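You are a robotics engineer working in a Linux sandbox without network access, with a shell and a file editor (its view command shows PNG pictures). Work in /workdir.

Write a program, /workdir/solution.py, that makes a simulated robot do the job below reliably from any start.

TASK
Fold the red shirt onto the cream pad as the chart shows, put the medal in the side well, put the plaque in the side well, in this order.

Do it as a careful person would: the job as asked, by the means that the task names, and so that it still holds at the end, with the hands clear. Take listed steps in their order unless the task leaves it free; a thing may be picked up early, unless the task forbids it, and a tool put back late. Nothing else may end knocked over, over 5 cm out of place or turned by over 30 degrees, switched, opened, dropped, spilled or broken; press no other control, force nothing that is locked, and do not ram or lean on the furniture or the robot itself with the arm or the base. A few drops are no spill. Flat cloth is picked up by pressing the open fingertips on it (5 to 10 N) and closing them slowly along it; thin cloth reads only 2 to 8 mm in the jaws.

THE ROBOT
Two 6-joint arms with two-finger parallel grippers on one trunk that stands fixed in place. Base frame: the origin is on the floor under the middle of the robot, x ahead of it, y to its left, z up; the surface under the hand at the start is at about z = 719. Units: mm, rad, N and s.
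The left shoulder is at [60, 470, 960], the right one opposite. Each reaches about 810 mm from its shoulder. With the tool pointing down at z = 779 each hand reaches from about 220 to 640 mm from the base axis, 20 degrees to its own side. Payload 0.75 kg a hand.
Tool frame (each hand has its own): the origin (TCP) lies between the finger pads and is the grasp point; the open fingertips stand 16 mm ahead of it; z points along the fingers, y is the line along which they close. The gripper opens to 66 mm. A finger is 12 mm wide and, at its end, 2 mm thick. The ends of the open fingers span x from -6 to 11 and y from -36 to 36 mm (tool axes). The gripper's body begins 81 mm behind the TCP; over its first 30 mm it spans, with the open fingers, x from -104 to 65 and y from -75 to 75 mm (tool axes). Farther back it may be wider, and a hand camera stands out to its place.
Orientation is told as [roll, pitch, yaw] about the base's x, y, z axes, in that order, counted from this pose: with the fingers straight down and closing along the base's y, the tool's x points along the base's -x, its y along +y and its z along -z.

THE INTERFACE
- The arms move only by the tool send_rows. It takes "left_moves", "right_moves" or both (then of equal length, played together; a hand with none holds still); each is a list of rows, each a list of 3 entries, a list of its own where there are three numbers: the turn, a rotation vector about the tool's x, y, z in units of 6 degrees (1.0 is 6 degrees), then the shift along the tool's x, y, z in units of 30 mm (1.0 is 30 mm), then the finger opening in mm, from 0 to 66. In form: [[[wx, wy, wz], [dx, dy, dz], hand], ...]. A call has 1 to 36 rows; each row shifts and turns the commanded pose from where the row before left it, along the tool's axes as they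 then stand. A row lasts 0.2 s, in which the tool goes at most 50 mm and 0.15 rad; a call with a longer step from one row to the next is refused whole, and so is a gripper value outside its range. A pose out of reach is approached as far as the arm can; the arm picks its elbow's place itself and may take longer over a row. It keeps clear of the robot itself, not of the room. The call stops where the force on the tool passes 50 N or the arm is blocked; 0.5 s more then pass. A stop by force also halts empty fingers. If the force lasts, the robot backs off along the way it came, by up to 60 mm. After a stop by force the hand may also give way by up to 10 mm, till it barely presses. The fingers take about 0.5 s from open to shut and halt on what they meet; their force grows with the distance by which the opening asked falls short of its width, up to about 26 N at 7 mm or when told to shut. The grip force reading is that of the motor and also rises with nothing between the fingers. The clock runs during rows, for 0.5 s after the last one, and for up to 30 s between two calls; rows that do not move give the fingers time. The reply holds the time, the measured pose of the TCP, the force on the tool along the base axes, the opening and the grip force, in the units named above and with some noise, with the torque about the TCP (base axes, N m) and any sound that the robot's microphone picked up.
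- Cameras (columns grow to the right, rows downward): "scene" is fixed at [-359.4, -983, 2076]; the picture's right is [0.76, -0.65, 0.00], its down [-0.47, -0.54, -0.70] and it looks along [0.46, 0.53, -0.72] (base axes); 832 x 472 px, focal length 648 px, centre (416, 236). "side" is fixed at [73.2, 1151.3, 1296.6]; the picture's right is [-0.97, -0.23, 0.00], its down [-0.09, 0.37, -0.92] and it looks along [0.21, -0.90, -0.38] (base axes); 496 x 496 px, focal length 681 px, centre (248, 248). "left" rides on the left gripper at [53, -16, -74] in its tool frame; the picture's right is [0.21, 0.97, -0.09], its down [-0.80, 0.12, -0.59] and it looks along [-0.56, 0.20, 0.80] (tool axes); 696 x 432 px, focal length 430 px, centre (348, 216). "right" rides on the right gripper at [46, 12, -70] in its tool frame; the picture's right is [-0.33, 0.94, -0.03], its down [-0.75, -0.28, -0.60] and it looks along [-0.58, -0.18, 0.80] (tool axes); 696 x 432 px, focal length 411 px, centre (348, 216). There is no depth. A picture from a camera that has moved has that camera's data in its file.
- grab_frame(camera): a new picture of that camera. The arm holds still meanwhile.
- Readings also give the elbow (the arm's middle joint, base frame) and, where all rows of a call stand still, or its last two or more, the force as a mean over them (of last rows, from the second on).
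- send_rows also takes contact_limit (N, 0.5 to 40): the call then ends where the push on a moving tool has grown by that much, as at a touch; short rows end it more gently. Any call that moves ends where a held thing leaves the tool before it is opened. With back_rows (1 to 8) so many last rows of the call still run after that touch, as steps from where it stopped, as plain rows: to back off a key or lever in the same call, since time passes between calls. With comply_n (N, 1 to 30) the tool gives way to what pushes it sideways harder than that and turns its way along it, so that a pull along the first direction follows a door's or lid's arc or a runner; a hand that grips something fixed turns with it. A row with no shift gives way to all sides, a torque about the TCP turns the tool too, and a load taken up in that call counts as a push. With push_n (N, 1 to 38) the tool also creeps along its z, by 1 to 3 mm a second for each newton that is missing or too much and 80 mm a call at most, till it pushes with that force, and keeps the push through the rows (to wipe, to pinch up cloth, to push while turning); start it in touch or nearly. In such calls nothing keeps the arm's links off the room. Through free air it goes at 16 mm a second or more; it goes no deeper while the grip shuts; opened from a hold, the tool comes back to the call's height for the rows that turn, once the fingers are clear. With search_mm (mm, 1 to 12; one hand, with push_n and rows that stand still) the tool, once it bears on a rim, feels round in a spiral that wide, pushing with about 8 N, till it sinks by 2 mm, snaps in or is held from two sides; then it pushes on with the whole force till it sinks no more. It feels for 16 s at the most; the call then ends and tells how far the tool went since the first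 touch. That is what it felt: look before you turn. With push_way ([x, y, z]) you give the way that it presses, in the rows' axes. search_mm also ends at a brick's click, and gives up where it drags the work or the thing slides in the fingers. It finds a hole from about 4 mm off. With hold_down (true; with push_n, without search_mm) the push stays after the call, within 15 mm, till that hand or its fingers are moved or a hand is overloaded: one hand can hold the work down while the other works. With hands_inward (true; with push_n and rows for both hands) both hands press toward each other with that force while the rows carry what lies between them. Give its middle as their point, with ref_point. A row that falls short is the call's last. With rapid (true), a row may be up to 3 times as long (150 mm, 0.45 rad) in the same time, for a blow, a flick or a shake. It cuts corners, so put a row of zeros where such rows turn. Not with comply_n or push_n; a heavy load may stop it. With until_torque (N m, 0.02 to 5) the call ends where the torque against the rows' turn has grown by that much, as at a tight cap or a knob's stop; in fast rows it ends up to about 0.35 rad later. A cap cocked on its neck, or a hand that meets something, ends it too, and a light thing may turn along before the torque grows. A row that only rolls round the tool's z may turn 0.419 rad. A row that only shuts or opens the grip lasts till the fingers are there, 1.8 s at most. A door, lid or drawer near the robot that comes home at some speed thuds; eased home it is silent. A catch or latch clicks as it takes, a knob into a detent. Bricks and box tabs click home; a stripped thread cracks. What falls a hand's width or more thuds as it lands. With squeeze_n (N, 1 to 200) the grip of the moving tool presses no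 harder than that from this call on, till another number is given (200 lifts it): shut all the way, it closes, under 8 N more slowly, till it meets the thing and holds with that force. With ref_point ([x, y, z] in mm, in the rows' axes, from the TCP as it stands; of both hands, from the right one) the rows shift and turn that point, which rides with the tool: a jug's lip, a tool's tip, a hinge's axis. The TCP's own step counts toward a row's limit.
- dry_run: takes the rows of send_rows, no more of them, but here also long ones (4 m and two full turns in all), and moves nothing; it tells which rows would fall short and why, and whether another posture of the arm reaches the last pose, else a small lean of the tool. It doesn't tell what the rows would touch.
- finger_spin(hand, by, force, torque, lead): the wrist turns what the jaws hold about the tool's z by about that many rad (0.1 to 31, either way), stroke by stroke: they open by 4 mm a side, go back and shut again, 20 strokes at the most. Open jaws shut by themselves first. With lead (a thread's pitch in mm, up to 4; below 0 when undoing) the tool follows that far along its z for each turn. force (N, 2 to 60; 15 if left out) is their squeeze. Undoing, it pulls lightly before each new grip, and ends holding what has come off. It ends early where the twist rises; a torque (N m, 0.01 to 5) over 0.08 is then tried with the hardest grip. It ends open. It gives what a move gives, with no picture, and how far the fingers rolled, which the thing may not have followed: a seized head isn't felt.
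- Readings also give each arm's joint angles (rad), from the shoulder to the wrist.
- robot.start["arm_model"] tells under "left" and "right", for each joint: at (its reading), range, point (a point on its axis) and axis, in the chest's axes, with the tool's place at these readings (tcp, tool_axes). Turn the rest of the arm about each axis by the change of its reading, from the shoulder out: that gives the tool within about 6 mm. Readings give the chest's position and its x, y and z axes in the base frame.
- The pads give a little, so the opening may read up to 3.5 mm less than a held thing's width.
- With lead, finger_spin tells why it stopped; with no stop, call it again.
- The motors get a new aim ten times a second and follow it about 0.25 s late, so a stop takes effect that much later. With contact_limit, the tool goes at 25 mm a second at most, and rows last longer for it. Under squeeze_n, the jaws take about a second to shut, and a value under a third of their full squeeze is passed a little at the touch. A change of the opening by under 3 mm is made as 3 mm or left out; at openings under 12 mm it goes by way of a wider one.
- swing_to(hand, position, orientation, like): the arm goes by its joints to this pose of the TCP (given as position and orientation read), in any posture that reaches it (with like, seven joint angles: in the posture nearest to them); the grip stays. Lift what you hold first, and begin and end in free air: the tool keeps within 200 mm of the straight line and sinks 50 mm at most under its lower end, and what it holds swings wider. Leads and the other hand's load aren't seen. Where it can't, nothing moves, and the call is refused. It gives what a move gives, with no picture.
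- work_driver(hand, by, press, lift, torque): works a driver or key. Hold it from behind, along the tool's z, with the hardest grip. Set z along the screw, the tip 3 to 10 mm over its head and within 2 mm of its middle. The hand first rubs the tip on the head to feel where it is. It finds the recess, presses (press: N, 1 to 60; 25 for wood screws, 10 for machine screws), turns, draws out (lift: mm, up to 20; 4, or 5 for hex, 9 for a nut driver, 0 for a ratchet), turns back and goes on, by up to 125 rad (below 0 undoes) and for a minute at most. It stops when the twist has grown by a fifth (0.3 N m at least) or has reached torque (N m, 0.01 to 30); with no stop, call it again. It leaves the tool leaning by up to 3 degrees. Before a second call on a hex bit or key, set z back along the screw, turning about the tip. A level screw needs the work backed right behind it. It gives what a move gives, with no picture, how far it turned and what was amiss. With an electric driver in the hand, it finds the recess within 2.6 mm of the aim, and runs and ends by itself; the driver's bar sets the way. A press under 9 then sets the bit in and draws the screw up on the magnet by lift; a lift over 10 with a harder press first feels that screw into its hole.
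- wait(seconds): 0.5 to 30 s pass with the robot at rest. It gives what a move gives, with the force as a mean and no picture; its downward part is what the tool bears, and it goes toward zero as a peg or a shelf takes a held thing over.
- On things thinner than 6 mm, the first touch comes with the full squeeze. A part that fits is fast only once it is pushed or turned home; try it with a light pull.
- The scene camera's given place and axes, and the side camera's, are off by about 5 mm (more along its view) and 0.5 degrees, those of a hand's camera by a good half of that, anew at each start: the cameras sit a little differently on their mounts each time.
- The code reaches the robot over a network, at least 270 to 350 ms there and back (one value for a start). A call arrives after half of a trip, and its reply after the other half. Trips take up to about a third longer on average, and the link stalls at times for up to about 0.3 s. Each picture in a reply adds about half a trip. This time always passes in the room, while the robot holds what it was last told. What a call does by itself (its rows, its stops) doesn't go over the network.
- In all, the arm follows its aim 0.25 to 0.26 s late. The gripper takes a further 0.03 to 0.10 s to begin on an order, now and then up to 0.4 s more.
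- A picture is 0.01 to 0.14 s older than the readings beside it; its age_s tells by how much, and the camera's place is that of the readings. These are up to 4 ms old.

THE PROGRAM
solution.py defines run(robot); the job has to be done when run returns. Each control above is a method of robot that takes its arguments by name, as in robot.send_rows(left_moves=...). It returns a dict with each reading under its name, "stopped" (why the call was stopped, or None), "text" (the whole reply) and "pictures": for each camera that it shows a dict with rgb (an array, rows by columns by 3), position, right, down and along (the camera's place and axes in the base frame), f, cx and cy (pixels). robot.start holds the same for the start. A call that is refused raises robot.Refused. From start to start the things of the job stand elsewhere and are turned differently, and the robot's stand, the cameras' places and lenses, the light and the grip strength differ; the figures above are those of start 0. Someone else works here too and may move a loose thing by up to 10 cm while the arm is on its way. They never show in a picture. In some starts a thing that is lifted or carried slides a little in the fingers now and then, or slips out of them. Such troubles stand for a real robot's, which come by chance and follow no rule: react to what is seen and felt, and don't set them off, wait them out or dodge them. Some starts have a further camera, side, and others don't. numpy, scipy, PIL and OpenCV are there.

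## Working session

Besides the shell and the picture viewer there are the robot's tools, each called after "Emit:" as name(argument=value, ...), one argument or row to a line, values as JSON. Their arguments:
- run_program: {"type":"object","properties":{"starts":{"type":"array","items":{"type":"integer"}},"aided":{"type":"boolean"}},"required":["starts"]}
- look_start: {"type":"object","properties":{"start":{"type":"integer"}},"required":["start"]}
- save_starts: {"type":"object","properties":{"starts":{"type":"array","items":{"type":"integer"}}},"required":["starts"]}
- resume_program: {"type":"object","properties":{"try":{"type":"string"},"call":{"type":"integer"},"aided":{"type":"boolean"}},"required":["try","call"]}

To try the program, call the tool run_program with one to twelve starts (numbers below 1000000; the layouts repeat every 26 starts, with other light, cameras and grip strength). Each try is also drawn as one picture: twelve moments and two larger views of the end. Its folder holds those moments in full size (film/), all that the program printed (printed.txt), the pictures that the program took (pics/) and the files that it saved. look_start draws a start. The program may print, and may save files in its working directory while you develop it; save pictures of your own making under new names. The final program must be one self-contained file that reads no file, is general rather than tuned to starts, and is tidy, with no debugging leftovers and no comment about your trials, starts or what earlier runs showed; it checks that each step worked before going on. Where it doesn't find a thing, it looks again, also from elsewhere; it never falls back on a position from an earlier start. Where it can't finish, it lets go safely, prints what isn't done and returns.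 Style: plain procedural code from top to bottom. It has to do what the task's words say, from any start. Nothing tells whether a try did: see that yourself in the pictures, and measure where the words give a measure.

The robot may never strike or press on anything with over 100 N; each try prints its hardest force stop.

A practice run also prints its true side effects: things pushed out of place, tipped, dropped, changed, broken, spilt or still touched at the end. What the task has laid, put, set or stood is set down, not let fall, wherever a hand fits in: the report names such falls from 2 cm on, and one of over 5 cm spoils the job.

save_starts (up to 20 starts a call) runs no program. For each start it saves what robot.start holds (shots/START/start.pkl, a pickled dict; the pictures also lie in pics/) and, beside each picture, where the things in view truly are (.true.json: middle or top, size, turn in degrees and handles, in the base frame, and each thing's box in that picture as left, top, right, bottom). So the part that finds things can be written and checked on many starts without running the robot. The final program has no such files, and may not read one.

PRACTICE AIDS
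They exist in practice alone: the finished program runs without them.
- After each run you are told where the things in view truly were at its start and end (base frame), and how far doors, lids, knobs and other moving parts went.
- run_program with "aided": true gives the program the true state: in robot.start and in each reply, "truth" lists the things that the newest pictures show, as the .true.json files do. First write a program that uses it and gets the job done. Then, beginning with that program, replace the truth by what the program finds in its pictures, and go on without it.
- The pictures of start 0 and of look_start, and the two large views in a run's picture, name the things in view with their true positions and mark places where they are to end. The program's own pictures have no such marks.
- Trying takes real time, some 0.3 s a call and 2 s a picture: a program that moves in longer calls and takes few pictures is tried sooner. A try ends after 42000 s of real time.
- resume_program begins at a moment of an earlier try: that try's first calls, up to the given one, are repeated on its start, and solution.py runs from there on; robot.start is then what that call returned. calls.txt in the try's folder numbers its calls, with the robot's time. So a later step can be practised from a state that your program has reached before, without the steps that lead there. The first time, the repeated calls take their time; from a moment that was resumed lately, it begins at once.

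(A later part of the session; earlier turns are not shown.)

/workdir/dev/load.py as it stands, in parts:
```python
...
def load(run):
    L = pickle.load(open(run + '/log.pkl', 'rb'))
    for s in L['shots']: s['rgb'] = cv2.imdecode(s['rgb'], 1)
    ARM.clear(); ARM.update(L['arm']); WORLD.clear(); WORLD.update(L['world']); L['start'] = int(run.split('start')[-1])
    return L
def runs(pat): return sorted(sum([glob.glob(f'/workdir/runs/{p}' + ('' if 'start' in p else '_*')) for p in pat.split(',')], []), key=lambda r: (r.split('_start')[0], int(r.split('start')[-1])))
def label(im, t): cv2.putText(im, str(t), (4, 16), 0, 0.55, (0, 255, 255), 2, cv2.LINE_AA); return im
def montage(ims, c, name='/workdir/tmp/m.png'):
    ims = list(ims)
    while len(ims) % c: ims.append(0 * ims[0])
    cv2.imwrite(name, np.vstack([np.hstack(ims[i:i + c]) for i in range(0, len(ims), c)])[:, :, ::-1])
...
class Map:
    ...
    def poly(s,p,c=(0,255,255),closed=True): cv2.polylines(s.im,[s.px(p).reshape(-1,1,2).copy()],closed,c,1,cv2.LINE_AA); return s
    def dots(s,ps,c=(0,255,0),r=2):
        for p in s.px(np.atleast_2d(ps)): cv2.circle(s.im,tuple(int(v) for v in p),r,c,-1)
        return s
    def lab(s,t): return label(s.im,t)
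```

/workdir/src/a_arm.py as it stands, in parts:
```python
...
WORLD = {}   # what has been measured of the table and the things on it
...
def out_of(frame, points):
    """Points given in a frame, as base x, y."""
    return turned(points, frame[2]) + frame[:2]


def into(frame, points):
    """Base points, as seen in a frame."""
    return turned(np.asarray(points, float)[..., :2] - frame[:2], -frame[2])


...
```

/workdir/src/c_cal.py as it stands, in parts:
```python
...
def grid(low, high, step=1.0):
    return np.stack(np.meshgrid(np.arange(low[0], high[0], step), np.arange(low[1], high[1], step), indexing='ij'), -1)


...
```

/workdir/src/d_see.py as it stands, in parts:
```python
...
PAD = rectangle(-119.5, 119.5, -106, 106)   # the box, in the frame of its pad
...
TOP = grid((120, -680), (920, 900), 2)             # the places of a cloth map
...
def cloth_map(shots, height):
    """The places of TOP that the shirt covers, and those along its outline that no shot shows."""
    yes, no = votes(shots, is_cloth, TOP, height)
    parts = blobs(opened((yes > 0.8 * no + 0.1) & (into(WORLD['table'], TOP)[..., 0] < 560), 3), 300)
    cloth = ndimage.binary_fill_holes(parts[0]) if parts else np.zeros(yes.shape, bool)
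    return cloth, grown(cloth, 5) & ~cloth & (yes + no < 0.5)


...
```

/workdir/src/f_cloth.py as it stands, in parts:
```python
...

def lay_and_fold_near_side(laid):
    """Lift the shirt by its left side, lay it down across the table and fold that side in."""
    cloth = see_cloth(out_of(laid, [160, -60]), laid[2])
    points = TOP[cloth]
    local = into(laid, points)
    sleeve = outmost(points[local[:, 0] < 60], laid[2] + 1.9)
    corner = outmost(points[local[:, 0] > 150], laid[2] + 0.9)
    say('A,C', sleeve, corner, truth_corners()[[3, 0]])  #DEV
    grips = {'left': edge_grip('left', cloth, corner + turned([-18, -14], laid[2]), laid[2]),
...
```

```bash
cd /workdir; grep -v survey runs/040_start0/out.txt | sed 's/lay_and_fold_near_side/near/' | cut -c1-210; for s in 7 17 24 20; do echo == $s; grep -E "^(heap|B |far|A,C|shift)" -A0 runs/040_start$s/out.txt | cut -c1-150; tail -8 runs/040_start$s/out.txt | grep -E "File|Trouble" | cut -c1-200; done
```

```text
#22 t41 r61 park_blocks/seek_block/look/swing | r [ 301 -321  336] e[0 2 3] F[2 1 1] w66.1 | l [329 418 279] e[-1 -2  0] F[3 0 0] w66.1 
#23 shot 14 right park_blocks/seek_block/look S [[286,-117,722],[342,-92,721],[366,-161,720],[302,21,721],[386,-65,721]] top 784
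#24 t46 r66 park_blocks/carry_block/swing | r [ 261 -348  101] e[-1 -1 -1] F[0 0 1] w66.1 | l [329 418 279] e[-1 -2  0] F[ 2 -1  0] w66.1 
#25 shot 15 right park_blocks/carry_block S [[286,-117,722],[342,-92,721],[366,-161,720],[302,21,721],[386,-65,721]] top 784
#26 t48 r68 park_blocks/carry_block/move | r [ 260 -349   41] e[-4 -1 -1] F[0 1 1] w66.1 
#27 t49 r69 park_blocks/carry_block/move | r [ 260 -350    5] e[-4 -3 -2] F[-2 -2  2] w66.1 
#28 t50 r70 park_blocks/carry_block/move | r [ 260 -350    4] e[-4 -2 -3] F[-1 -1  3] w52.1 
#29 t52 r71 park_blocks/carry_block/move | r [ 262 -348   22] e[-2 -1  0] F[ 0  0 -2] w52.1 
#30 t52 r72 park_blocks/carry_block/move | r [ 262 -348   24] e[-2 -1 -1] F[ 1  0 -2] w52.1 
#31 t54 r74 park_blocks/carry_block/swing | r [ 270 -480   24] e[ 0  1 -1] F[ 1  0 -2] w52.1 
#32 t56 r76 park_blocks/carry_block/move | r [ 266 -482    3] e[-4 -1 -1] F[-3  0 18] w52.5 
#33 t58 r77 park_blocks/carry_block/move | r [ 266 -481    3] e[-4 -1 -1] F[0 0 1] w66.1 
#34 t59 r78 park_blocks/carry_block/move | r [ 268 -482  107] e[-2 -1  3] F[-1  0 -1] w66.1 
#35 t61 r80 park_blocks/seek_block/look/swing | r [ 264 -477  334] e[-4  1  1] F[ 0  0 -3] w66.1 
#36 shot 16 right park_blocks/seek_block/look S [[286,-117,722],[342,-92,721],[366,-161,720],[302,21,721],[386,-65,721]] top 784
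#37 t65 r85 park_blocks/seek_block/look/swing | r [ 296 -324  331] e[ 0  1 -2] F[-3 -1 -2] w66.1 
#38 shot 17 right park_blocks/seek_block/look S [[286,-117,722],[342,-92,721],[366,-161,720],[302,21,721],[386,-65,721]] top 784
#39 t70 r91 park_blocks/carry_block/swing | r [ 420 -307  100] e[-2 -2 -2] F[1 0 1] w66.1 | l [329 418 279] e[-1 -2  0] F[ 2 -1  1] w66.1 
#40 shot 18 right park_blocks/carry_block S [[286,-117,722],[342,-92,721],[366,-161,720],[302,21,721],[386,-65,721]] top 784
#41 t72 r94 park_blocks/carry_block/move | r [ 424 -307   40] e[-2 -2 -2] F[0 1 1] w66.1 
#42 t74 r95 park_blocks/carry_block/move | r [ 423 -307    4] e[-3 -3 -3] F[-1  0  0] w66.1 
#43 t75 r96 park_blocks/carry_block/move | r [ 423 -307    3] e[-3 -3 -4] F[-2 -1  1] w53.2 
#44 t76 r97 park_blocks/carry_block/move | r [ 423 -307   20] e[-3 -2 -2] F[ 1  0 -3] w53.2 
#45 t77 r98 park_blocks/carry_block/move | r [ 424 -306   23] e[-2 -2 -2] F[ 1  0 -3] w53.2 
#46 t79 r100 park_blocks/carry_block/swing | r [ 373 -496   25] e[-1  0  0] F[ 2  0 -2] w53.2 
#47 t80 r101 park_blocks/carry_block/move | r [ 368 -497    3] e[-6 -1 -1] F[-5 -1 12] w53.2 
#48 t82 r103 park_blocks/carry_block/move | r [ 367 -496    3] e[-7  0 -1] F[-1  0  0] w66.1 
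#49 t84 r104 park_blocks/carry_block/move | r [ 375 -497  104] e[ 1 -2  0] F[ 0  1 -2] w66.1 
#50 t86 r105 park_blocks/seek_block/look/swing | r [ 371 -494  330] e[ 0  0 -3] F[-3  1 -1] w66.1 
#51 shot 19 right park_blocks/seek_block/look S [[286,-117,722],[342,-92,721],[366,-161,720],[302,21,721],[386,-65,721]] top 784
#52 t91 r112 take_sleeves/see_cloth/look/swing | r [362 -68 354] e[-3  1  1] F[-5 -3 -2] w66.1 
#53 shot 20 right take_sleeves/see_cloth/look S [[286,-117,722],[342,-92,721],[366,-161,720],[302,21,721],[386,-65,721]] top 784
#54 t94 r114 take_sleeves/see_cloth/look/swing | r [ 298 -190  354] e[-1  1  1] F[2 2 1] w66.1 
#55 shot 21 right take_sleeves/see_cloth/look S [[286,-117,722],[342,-92,721],[366,-161,720],[302,21,721],[386,-65,721]] top 784
heap [335.82 -92.86] [295.    21.    19.72] [[ -55.04 -126.87]
 [   6.11 -122.23]
 [   5.41 -195.28]
 [   6.59   -2.36]
 [  56.64 -111.66]]
#56 t96 r116 take_sleeves/swing | r [ 329 -418  278] e[-1  2  0] F[3 0 0] w66.1 
#57 t99 r118 take_sleeves/pinch/swing | l [289   8 105] e[-4  1  0] F[-2  3  0] w66.1 
#58 shot 22 left take_sleeves/pinch/cloth_shift S [[286,-117,722],[342,-92,721],[366,-161,720],[302,21,721],[386,-65,721]] top 784
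shift left [-2  0] likeness 0.93 seen 0.53
#59 t101 r120 take_sleeves/pinch/touch_down/move | l [289   9  27] e[-1  2 -1] F[ 1 -1  1] w50.0 
#60 t102 r124 take_sleeves/pinch/touch_down/move | l [288  11  -1] e[-2  3  1] F[-5  8 11] w49.7 
#61 t103 r134 take_sleeves/pinch/touch_down/move | l [288  10  -1] e[-2  3  6] F[-8 16 24] w49.7 
#62 t105 r153 take_sleeves/pinch | l [304  13  -1] e[14  6  6] F[-1 13 15] w3.1 
#63 t108 r187 take_sleeves/move | l [250 145 291] e[ 1 -3  1] F[ 2 -3  1] w3.1 
#64 t111 r214 take_sleeves/swing | r [ 376 -106  202] e[-3  0 -1] F[-4 -5  0] w66.1 
#65 shot 23 right take_sleeves S [[245,3,720],[316,13,721],[398,-108,725],[247,149,1010],[327,124,777]] top 1025
B [[ -53.14   -0.07]
 [  17.07  -14.62]
 [  53.42 -156.19]
 [  -1.99  136.69]
 [  64.88   86.16]]
#66 t114 r241 take_sleeves/swing | r [ 374 -101  104] e[-1 -1 -1] F[ 2  3 -1] w66.1 
#67 shot 24 right take_sleeves S [[245,3,720],[316,13,721],[398,-108,725],[247,149,1010],[327,124,777]] top 1025
#68 t115 r259 take_sleeves/pinch/swing | r [ 374 -102  103] e[-1 -1 -2] F[ 4  3 -1] w66.1 
#69 t117 r271 take_sleeves/pinch/touch_down/move | r [ 372 -101   29] e[-2 -1  1] F[1 0 2] w39.9 
#70 t118 r281 take_sleeves/pinch/touch_down/move | r [ 374 -100    2] e[0 1 4] F[-3 -3  7] w39.9 
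#71 t124 r352 take_sleeves/pinch | r [377 -96   2] e[3 5 6] F[-3 -4 10] w4.2 
lay1 [617.72 166.4 ] [270.   108.4    0.45] 0
#72 t128 r387 lay_by_sleeves/move | l [409 171 397] e[ 4 -3 -3] F[-2  3 -2] w3.1 | r [ 600 -226  398] e[ 2  1 -2] F[-6 -3 -3] w4.2 
#73 t133 r422 lay_by_sleeves/move | l [269 109  13] e[-1  0 -2] F[ 1 -1  1] w3.1 | r [ 464 -292   15] e[0 1 0] F[ 3  2 -2] w3.8 
#74 t135 r432 lay_by_sleeves/let_go/move | l [271 105 105] e[ 1 -3  0] F[ 0  0 -1] w33.9 | r [ 465 -291  107] e[1 1 2] F[ 0  0 -2] w33.9 
#75 t138 r434 near/see_cloth/look/swing | l [439 126 345] e[-2 -1  1] F[ 0 -1 -2] w66.1 | r [ 329 -419  277] e[-1  1 -1] F[2 1 1] w33.9 
#76 shot 25 left near/see_cloth/look S [[585,171,721],[712,-106,730],[490,-300,725],[271,119,723],[475,-44,725]] top 750
#77 t142 r437 near/see_cloth/look/swing | r [393 -70 351] e[-1  1 -2] F[-5 -3 -3] w66.1 | l [330 419 280] e[ 0 -1  2] F[1 0 1] w66.1 
#78 shot 26 right near/see_cloth/look S [[585,171,721],[712,-106,730],[490,-300,725],[271,119,723],[475,-44,725]] top 750
#79 t145 r440 near/see_cloth/look/swing | l [586  88 337] e[ 2 -1  0] F[-2  2 -1] w66.1 | r [ 330 -419  281] e[0 1 3] F[2 0 1] w66.1 
#80 shot 27 left near/see_cloth/look S [[585,171,721],[712,-106,730],[490,-300,725],[271,119,723],[475,-44,725]] top 750
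#81 t148 r443 near/see_cloth/look/swing | l [299  65 341] e[ 1 -2 -2] F[ 2 -3  2] w66.1 
#82 shot 28 left near/see_cloth/look S [[585,171,721],[712,-106,730],[490,-300,725],[271,119,723],[475,-44,725]] top 750
A,C [263.8 119.2] [588.86 168.  ] [[271. 119.]
 [585. 171.]]
#83 t151 r446 near/pinch/swing | l [576 160 104] e[ 0  2 -1] F[-6  4 -1] w66.1 
#84 t154 r448 near/pinch/swing | r [268 115 109] e[-7  2  4] F[-1 -7 -1] w66.1 
#85 shot 29 left near/pinch/cloth_shift S [[585,171,721],[712,-106,730],[490,-300,725],[271,119,723],[475,-44,725]] top 750
shift left [0 2] likeness 0.99 seen 0.50
#86 shot 30 right near/pinch/cloth_shift S [[585,171,721],[712,-106,730],[490,-300,725],[271,119,723],[475,-44,725]] top 750
shift right [0 0] likeness 0.99 seen 0.49
#87 t157 r450 near/pinch/touch_down/move | l [577 160  28] e[1 0 0] F[ 1 -1  1] w38.1 | r [270 116  31] e[-5  2  3] F[0 1 0] w38.1 
#88 t158 r455 near/pinch/touch_down/move | l [578 160   3] e[2 0 4] F[-6  3  4] w37.8 | r [274 116   3] e[-1  2  4] F[-2 -5  4] w38.1 
#89 t160 r472 near/pinch | l [582 158   3] e[ 6 -3  7] F[ 0 -1  7] w2.4 | r [278 117   2] e[3 3 6] F[-2 -6  7] w2.4 
strip [288.29 125.04   0.01] [ 64. 654.]
#90 t166 r517 near/move | l [547 109 456] e[-1 -1 -4] F[-4  3 -3] w2.4 | r [ 556 -197  490] e[ 6 -2 -7] F[-4 -2 -4] w2.4 
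#91 t172 r555 near/move | l [277 111  47] e[0 2 2] F[ 0 -1  1] w2.1 | r [ 213 -198  116] e[ 1 -1  4] F[0 1 1] w2.4 
#92 t181 r619 near/move | l [350 112  91] e[0 2 1] F[ 0  0 -2] w20.3 | r [ 443 -196   94] e[-3 -1  4] F[-1  1 -1] w20.3 
#93 t184 r621 fold_far_side/see_cloth/look/swing | r [443 -94 402] e[ 0  0 -1] F[ 0  0 -1] w66.1 | l [331 419 279] e[ 1 -1  1] F[ 2 -2  2] w20.3 
#94 shot 31 right fold_far_side/see_cloth/look S [[339,119,730],[508,129,721],[640,-178,720],[424,-183,739],[409,-244,721]] top 760
#95 t187 r624 fold_far_side/see_cloth/look/swing | l [400 103 391] e[ 1  1 -3] F[-4  3 -2] w66.1 | r [ 333 -421  279] e[ 3 -1  1] F[3 0 1] w66.1 
#96 shot 32 left fold_far_side/see_cloth/look S [[339,119,730],[508,129,721],[640,-178,720],[424,-183,739],[409,-244,721]] top 760
far [287.52 104.79   0.11] collar 146.38262305302365 D,B [[ 234.21    0.  ]
 [ 330.35 -309.61]] truth [[  52.69    8.74]
 [ 221.8     0.97]
 [ 320.9  -318.17]
 [ 105.57 -300.51]
 [  84.25 -359.6 ]]
#97 t191 r627 fold_far_side/pinch/swing | l [520 112 103] e[ 2  1 -2] F[1 0 0] w66.1 | r [ 640 -176  104] e[ 0 -1 -1] F[-6 -2  1] w66.1 
#98 shot 33 left fold_far_side/pinch/cloth_shift S [[339,119,730],[508,129,721],[640,-178,720],[424,-183,739],[409,-244,721]] top 760
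shift left [-2 -2] likeness 0.98 seen 0.52
#99 shot 34 right fold_far_side/pinch/cloth_shift S [[339,119,730],[508,129,721],[640,-178,720],[424,-183,739],[409,-244,721]] top 760
shift right [0 0] likeness 1.00 seen 0.33
#100 t193 r630 fold_far_side/pinch/touch_down/move | l [516 111  27] e[ 0  2 -1] F[0 0 1] w38.1 | r [ 641 -175   30] e[ 1 -1  2] F[1 0 1] w38.1 
#101 t195 r634 fold_far_side/pinch/touch_down/move | l [518 107   2] e[ 2 -2  4] F[-1  1  5] w38.1 | r [ 643 -173    5] e[3 2 5] F[-6 -3  4] w38.1 
#102 t196 r646 fold_far_side/pinch | l [518 104   3] e[ 2 -5  7] F[-3  3  6] w2.4 | r [ 643 -170    5] e[4 5 7] F[-1 -1  3] w2.8 
#103 t198 r658 fold_far_side/move | l [491 107  31] e[ 0  1 -3] F[ 4 -2 -2] w2.4 | r [ 547 -185   68] e[ 0 -1 -4] F[ 4  2 -2] w2.8 
#104 t201 r681 fold_far_side/move | l [449 101  89] e[ 0 -1 -1] F[ 1  0 -1] w19.6 | r [ 368 -203   87] e[-2  1 -3] F[ 0 -1 -1] w19.6 
#105 t204 r685 see_cloth/look/swing | r [410 -94 351] e[ 2  0 -2] F[ 0  0 -2] w66.1 | l [329 419 279] e[-1 -1  0] F[ 3 -1  1] w19.6 
#106 shot 35 right see_cloth/look S [[354,120,730],[441,118,731],[370,-202,758],[407,-186,737],[394,-248,721]] top 771
#107 t207 r688 see_cloth/look/swing | l [351  89 339] e[-1  1 -5] F[-5  3 -2] w65.8 | r [ 330 -422  279] e[ 0 -2  1] F[2 0 1] w66.1 
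#108 shot 36 left see_cloth/look S [[354,120,730],[441,118,731],[370,-202,758],[407,-186,737],[394,-248,721]] top 771
#109 t211 r691 see_cloth/look/swing | r [ 440 -265  352] e[ 1 -1 -1] F[-5 -2 -2] w66.1 | l [332 417 279] e[ 2 -3  1] F[ 3 -1  1] w65.8 
#110 shot 37 right see_cloth/look S [[354,120,730],[441,118,731],[370,-202,758],[407,-186,737],[394,-248,721]] top 771
(array([398.62, -56.22,   1.6 ]), array([371.16, 186.42]))
== 7
heap [348.59 161.28] [328.   282.     9.68] [[ -54.89 -125.56]
--
shift left [ 0 -4] likeness 0.94 seen 0.47
--
B [[-71.06  77.04]
  File "solution.py", line 908, in take_sleeves
  File "solution.py", line 183, in level
    raise Trouble('a place to grip is out of reach')
<run_path>.Trouble: a place to grip is out of reach
== 17
heap [483.93  33.48] [386.22 108.44  52.51] [[ -51.07 -129.66]
--
shift left [ 0 -2] likeness 0.94 seen 0.53
--
B [[ -50.78    7.95]
  File "solution.py", line 908, in take_sleeves
  File "solution.py", line 183, in level
    raise Trouble('a place to grip is out of reach')
<run_path>.Trouble: a place to grip is out of reach
== 24
heap [510.59  48.34] [461.25 158.75  24.08] [[ -51.46 -126.79]
--
shift left [ 0 -2] likeness 0.95 seen 0.80
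--
B [[ -39.02   -0.91]
  File "solution.py", line 908, in take_sleeves
  File "solution.py", line 183, in level
    raise Trouble('a place to grip is out of reach')
<run_path>.Trouble: a place to grip is out of reach
== 20
heap [ 391.17 -155.42] [399.   -33.33  -3.67] [[ -54.63 -132.44]
--
shift left [0 0] likeness 0.92 seen 0.52
--
B [[-69.26 111.13]
--
A,C [325.75  79.5 ] [518.  59.] [[345.  59.]
--
shift left [0 2] likeness 0.99 seen 0.58
--
shift right [ 2 -2] likeness 0.96 seen 0.39
--
far [292.3  129.58   0.13] collar 133.36998314463096 D,B [[ 152.32   -0.  ]
  File "solution.py", line 823, in edge_grip
  File "solution.py", line 183, in level
    raise Trouble('a place to grip is out of reach')
<run_path>.Trouble: a place to grip is out of reach
```

```bash
cd /workdir && cat > dev/g.py <<'E'
# g.py runs slice cols [step] : mosaics of each see_cloth group
exec(open('/workdir/dev/load.py').read())
a=sys.argv; step=float(a[4]) if len(a)>4 else 2; ims=[]; half=float(a[5]) if len(a)>5 else 0
for r in runs(a[1]):
    L=load(r); G=[]; last=None
    for s in L['shots']:
        if 'see_cloth' in s['stage']:
            if last is None or last['stage']!=s['stage'] or s['n']-last['n']>4: G.append([])
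            G[-1].append(s); last=s
        else: last=None
    for g in eval('G['+a[2]+']'):
        t=g[-1]['truth'].get('red shirt'); WORLD.update(g[-1]['world']); lo,hi=(170,-420),(770,330); h=6
        if half:
            c=TOP[cloth_map(g,10)[0]].mean(0).round(); lo,hi=c-half,c+half-.01; h=35 if into(WORLD['pad'],c)[1]>-150 else 10
        m=Map(g,lo,hi,step,h).poly(out_of(WORLD['pad'],PAD))
        if not half: m.dots(grid((200,-400),(800,400),100).reshape(-1,2),(0,255,255),1).dots([400,0],(0,255,255),3)
        if t: m.dots(t['own_corners']+[t['neck']])
        ims.append(m.lab('%d #%d %s'%(L['start'],g[0]['n'],g[0]['stage'].split('/see_cloth')[0].split('/')[-1][:14])))
montage(ims,int(a[3])); print(len(ims))
E
cat > dev/s.py <<'E'
# s.py runs stage-substring slice cols scale : raw shots
exec(open('/workdir/dev/load.py').read())
import re
a=sys.argv; ims=[]
for r in runs(a[1]):
    L=load(r); S=[s for s in L['shots'] if re.search(a[2],s['stage'])]
    for s in eval('S['+a[3]+']'): ims.append(label(cv2.resize((255*(s['rgb']/255)**.75).astype(np.uint8),None,fx=float(a[5]),fy=float(a[5]),interpolation=cv2.INTER_AREA),'%d #%d %s'%(L['start'],s['n'],s['hand'])))
montage(ims,int(a[4])); print(len(ims))
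E
python3 dev/g.py 040_start0,040_start3,040_start20 1: 3 1.5; cp tmp/m.png tmp/m2.png; python3 dev/s.py 040 'take_sleeves$' : 3 .75
```

```text
8
9
```

View /workdir/tmp/m2.png

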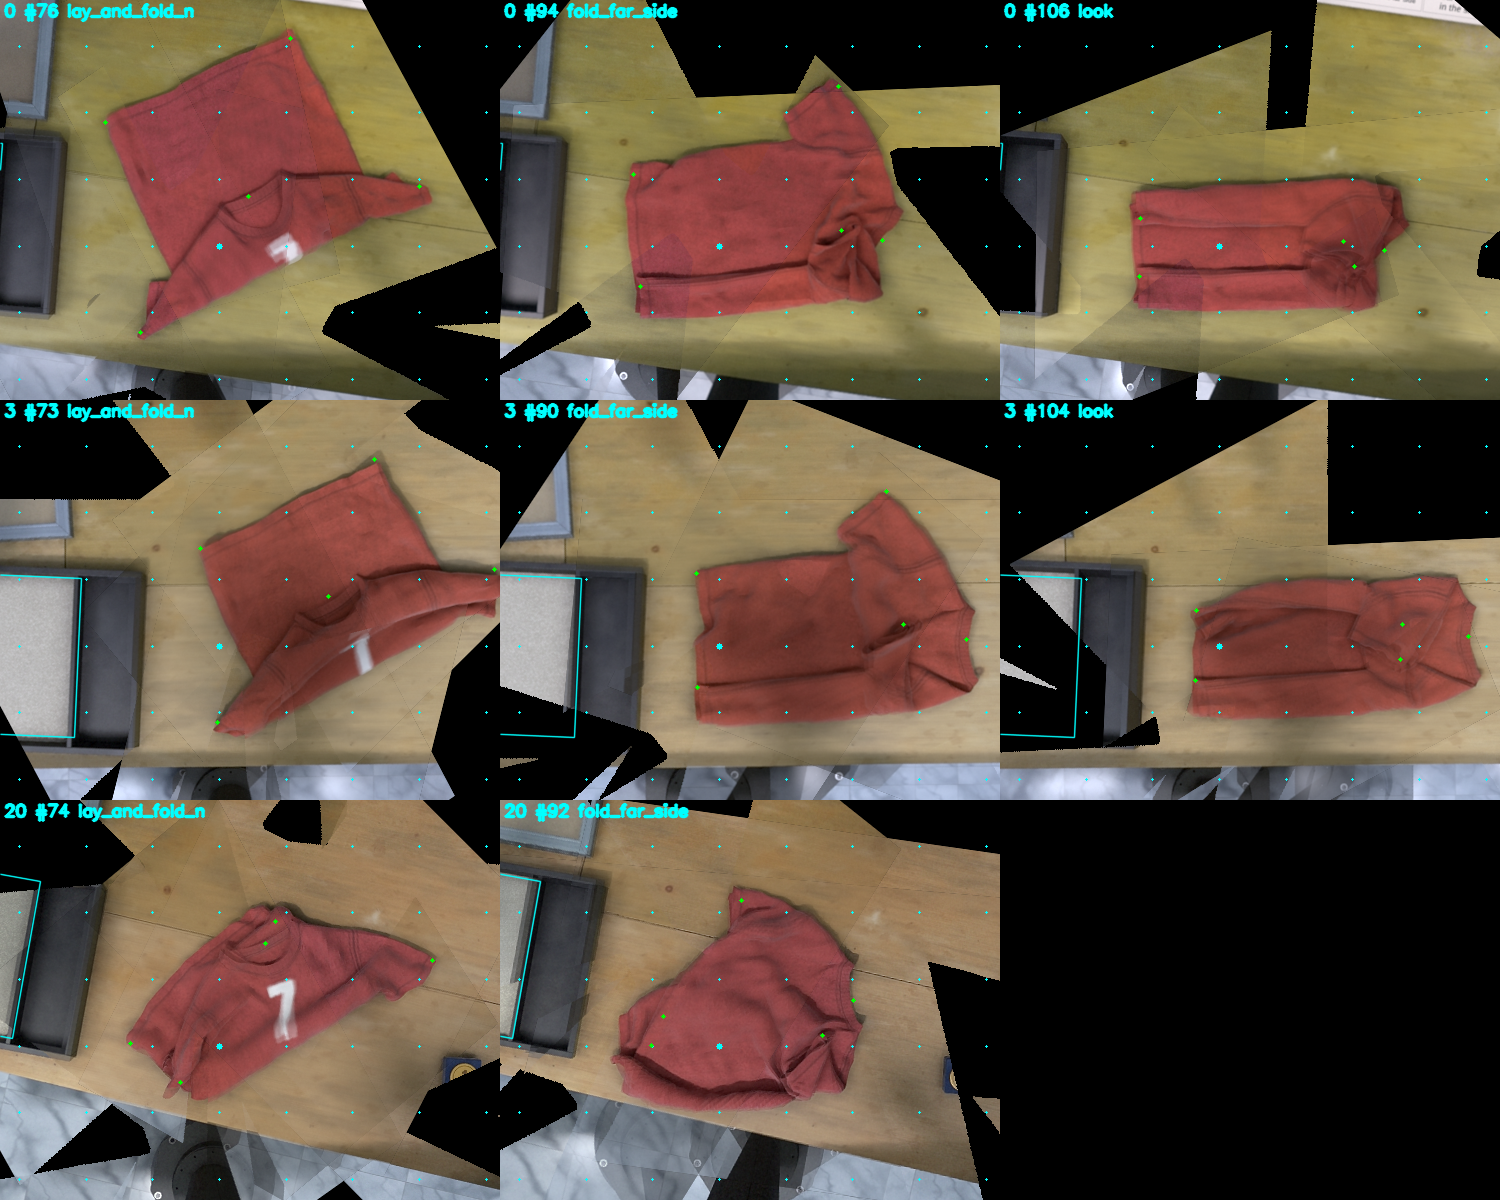

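View /workdir/tmp/m.png

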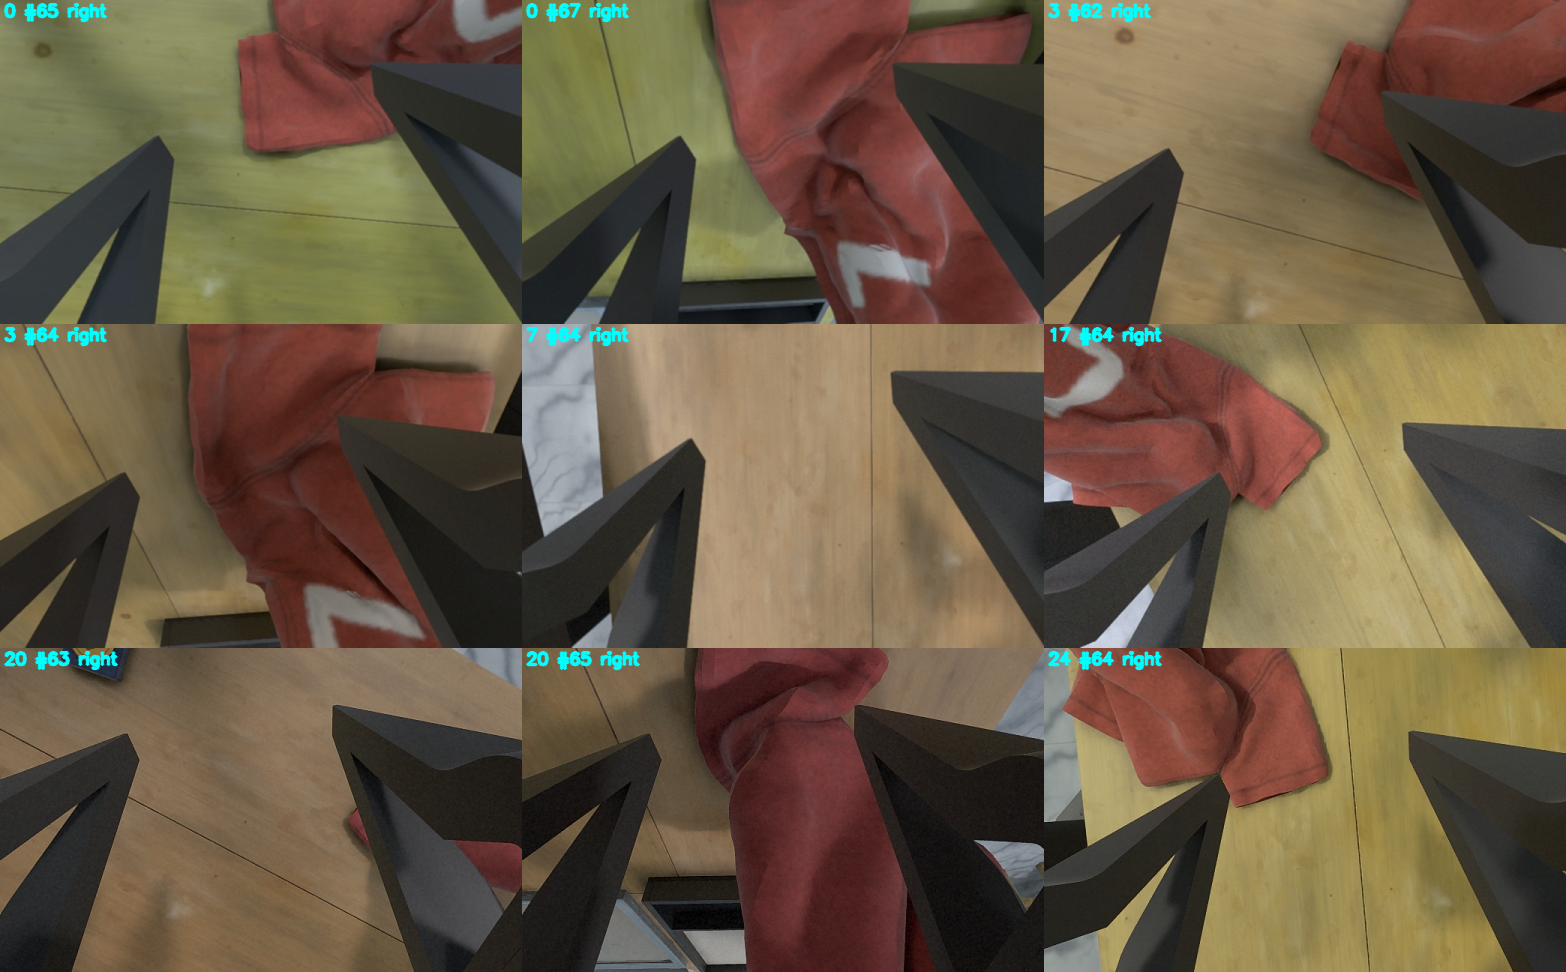

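```bash
cd /workdir && for s in 0 3 7 17 20 24; do echo == $s; grep -E "take_sleeves/pinch.* l " runs/040_start$s/out.txt | tail -n +3| cut -d'|' -f2 | tr '\n' '|'; echo; done; grep -c carry_block runs/040_start20/out.txt; grep "park" runs/040_start20/out.txt | head -14 | cut -c1-120; cat > tmp/t3.py <<'E'
exec(open('/workdir/dev/load.py').read())
ims=[]
for r in runs('040'):
    L=load(r); s=[s for s in L['shots'] if 'take_sleeves/see' in s['stage']][0]; t=s['truth']['red shirt']; c=np.array(t['centre'][:2])
    ims.append(Map([s],c-150,c+149.9,.6,8).dots(t['own_corners']+[t['neck']]).lab(L['start']))
montage(ims,3,'/workdir/tmp/m2.png')
E
python3 tmp/t3.py; python3 dev/s.py 040 'take_sleeves/pinch' : 3 .7; python3 -c "
import cv2,numpy as np
a=cv2.imread('/workdir/tmp/m2.png');b=cv2.imread('/workdir/tmp/m.png');cv2.imwrite('/workdir/tmp/m.png',np.vstack([a[:500],cv2.resize(b,(a.shape[1],b.shape[0]))]))"
```

```text
== 0
 l [288  11  -1] e[-2  3  1] F[-5  8 11] w49.7 | l [288  10  -1] e[-2  3  6] F[-8 16 24] w49.7 | l [304  13  -1] e[14  6  6] F[-1 13 15] w3.1 |
== 3
 l [319 -91   2] e[ 0 -1  3] F[-2  6  3] w49.9 | l [318 -96   1] e[-2 -6  6] F[ 1 -2  9] w3.7 |
== 7
 l [325 262   3] e[ 2 -3  5] F[-5  4 18] w49.6 | l [334 259   3] e[11 -6  6] F[ 0  2 13] w4.2 |
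== 17
 l [390  95   2] e[-2  2  3] F[-3  5 10] w49.9 | l [389  91   1] e[-3 -2  6] F[-4  6 11] w4.1 |
== 20
 l [395 -47   2] e[ 3 -2  4] F[-5  6  4] w50.2 | l [395 -51   2] e[ 4 -6  6] F[-4  4  5] w4.3 |
== 24
 l [459 144   2] e[-1  1  4] F[-6  7  9] w49.5 | l [465 142   2] e[ 5 -1  6] F[-3  4  8] w4.3 |
19
#22 t47 r66 park_blocks/seek_block/look/swing | r [ 336 -357  332] e[ 3 -3 -2] F[2 1 0] w66.1 | l [330 420 286] e[0 0 0]
#23 shot 14 right park_blocks/seek_block/look S [[336,-162,716],[398,-161,715],[392,-234,714],[406,-42,715],[449,-155,71
#24 t51 r71 park_blocks/carry_block/swing | r [ 357 -364   99] e[ 0 -1 -3] F[1 0 1] w66.1 | l [329 420 286] e[-1  0  0] 
#25 shot 15 right park_blocks/carry_block S [[336,-162,716],[398,-161,715],[392,-234,714],[406,-42,715],[449,-155,715]] 
#26 t54 r73 park_blocks/seek_block/look/swing | r [ 344 -371  334] e[0 0 0] F[ 0  0 -1] w66.1 
#27 shot 16 right park_blocks/seek_block/look S [[336,-162,716],[398,-161,715],[392,-234,714],[406,-42,715],[449,-155,71
#28 t58 r78 park_blocks/carry_block/swing | r [ 355 -365  100] e[-1 -1 -2] F[ 0 -1  1] w66.1 | l [329 420 286] e[-1  0  
#29 shot 17 right park_blocks/carry_block S [[336,-162,716],[398,-161,715],[392,-234,714],[406,-42,715],[449,-155,715]] 
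#30 t61 r80 park_blocks/seek_block/look/swing | r [ 345 -368  336] e[1 3 2] F[ 0  0 -1] w66.1 
#31 shot 18 right park_blocks/seek_block/look S [[336,-162,716],[398,-161,715],[392,-234,714],[406,-42,715],[449,-155,71
#32 t66 r86 park_blocks/carry_block/swing | r [ 354 -363   99] e[-2  1 -3] F[ 0 -1  0] w66.1 | l [329 420 286] e[-1  0  
#33 shot 19 right park_blocks/carry_block S [[336,-162,716],[398,-161,715],[392,-234,714],[406,-42,715],[449,-155,715]] 
#34 t69 r88 park_blocks/seek_block/look/swing | r [ 344 -373  335] e[ 0 -1  1] F[ 0  0 -1] w66.1 
#35 shot 20 right park_blocks/seek_block/look S [[336,-162,716],[398,-161,715],[392,-234,714],[406,-42,715],[449,-155,71
6
```

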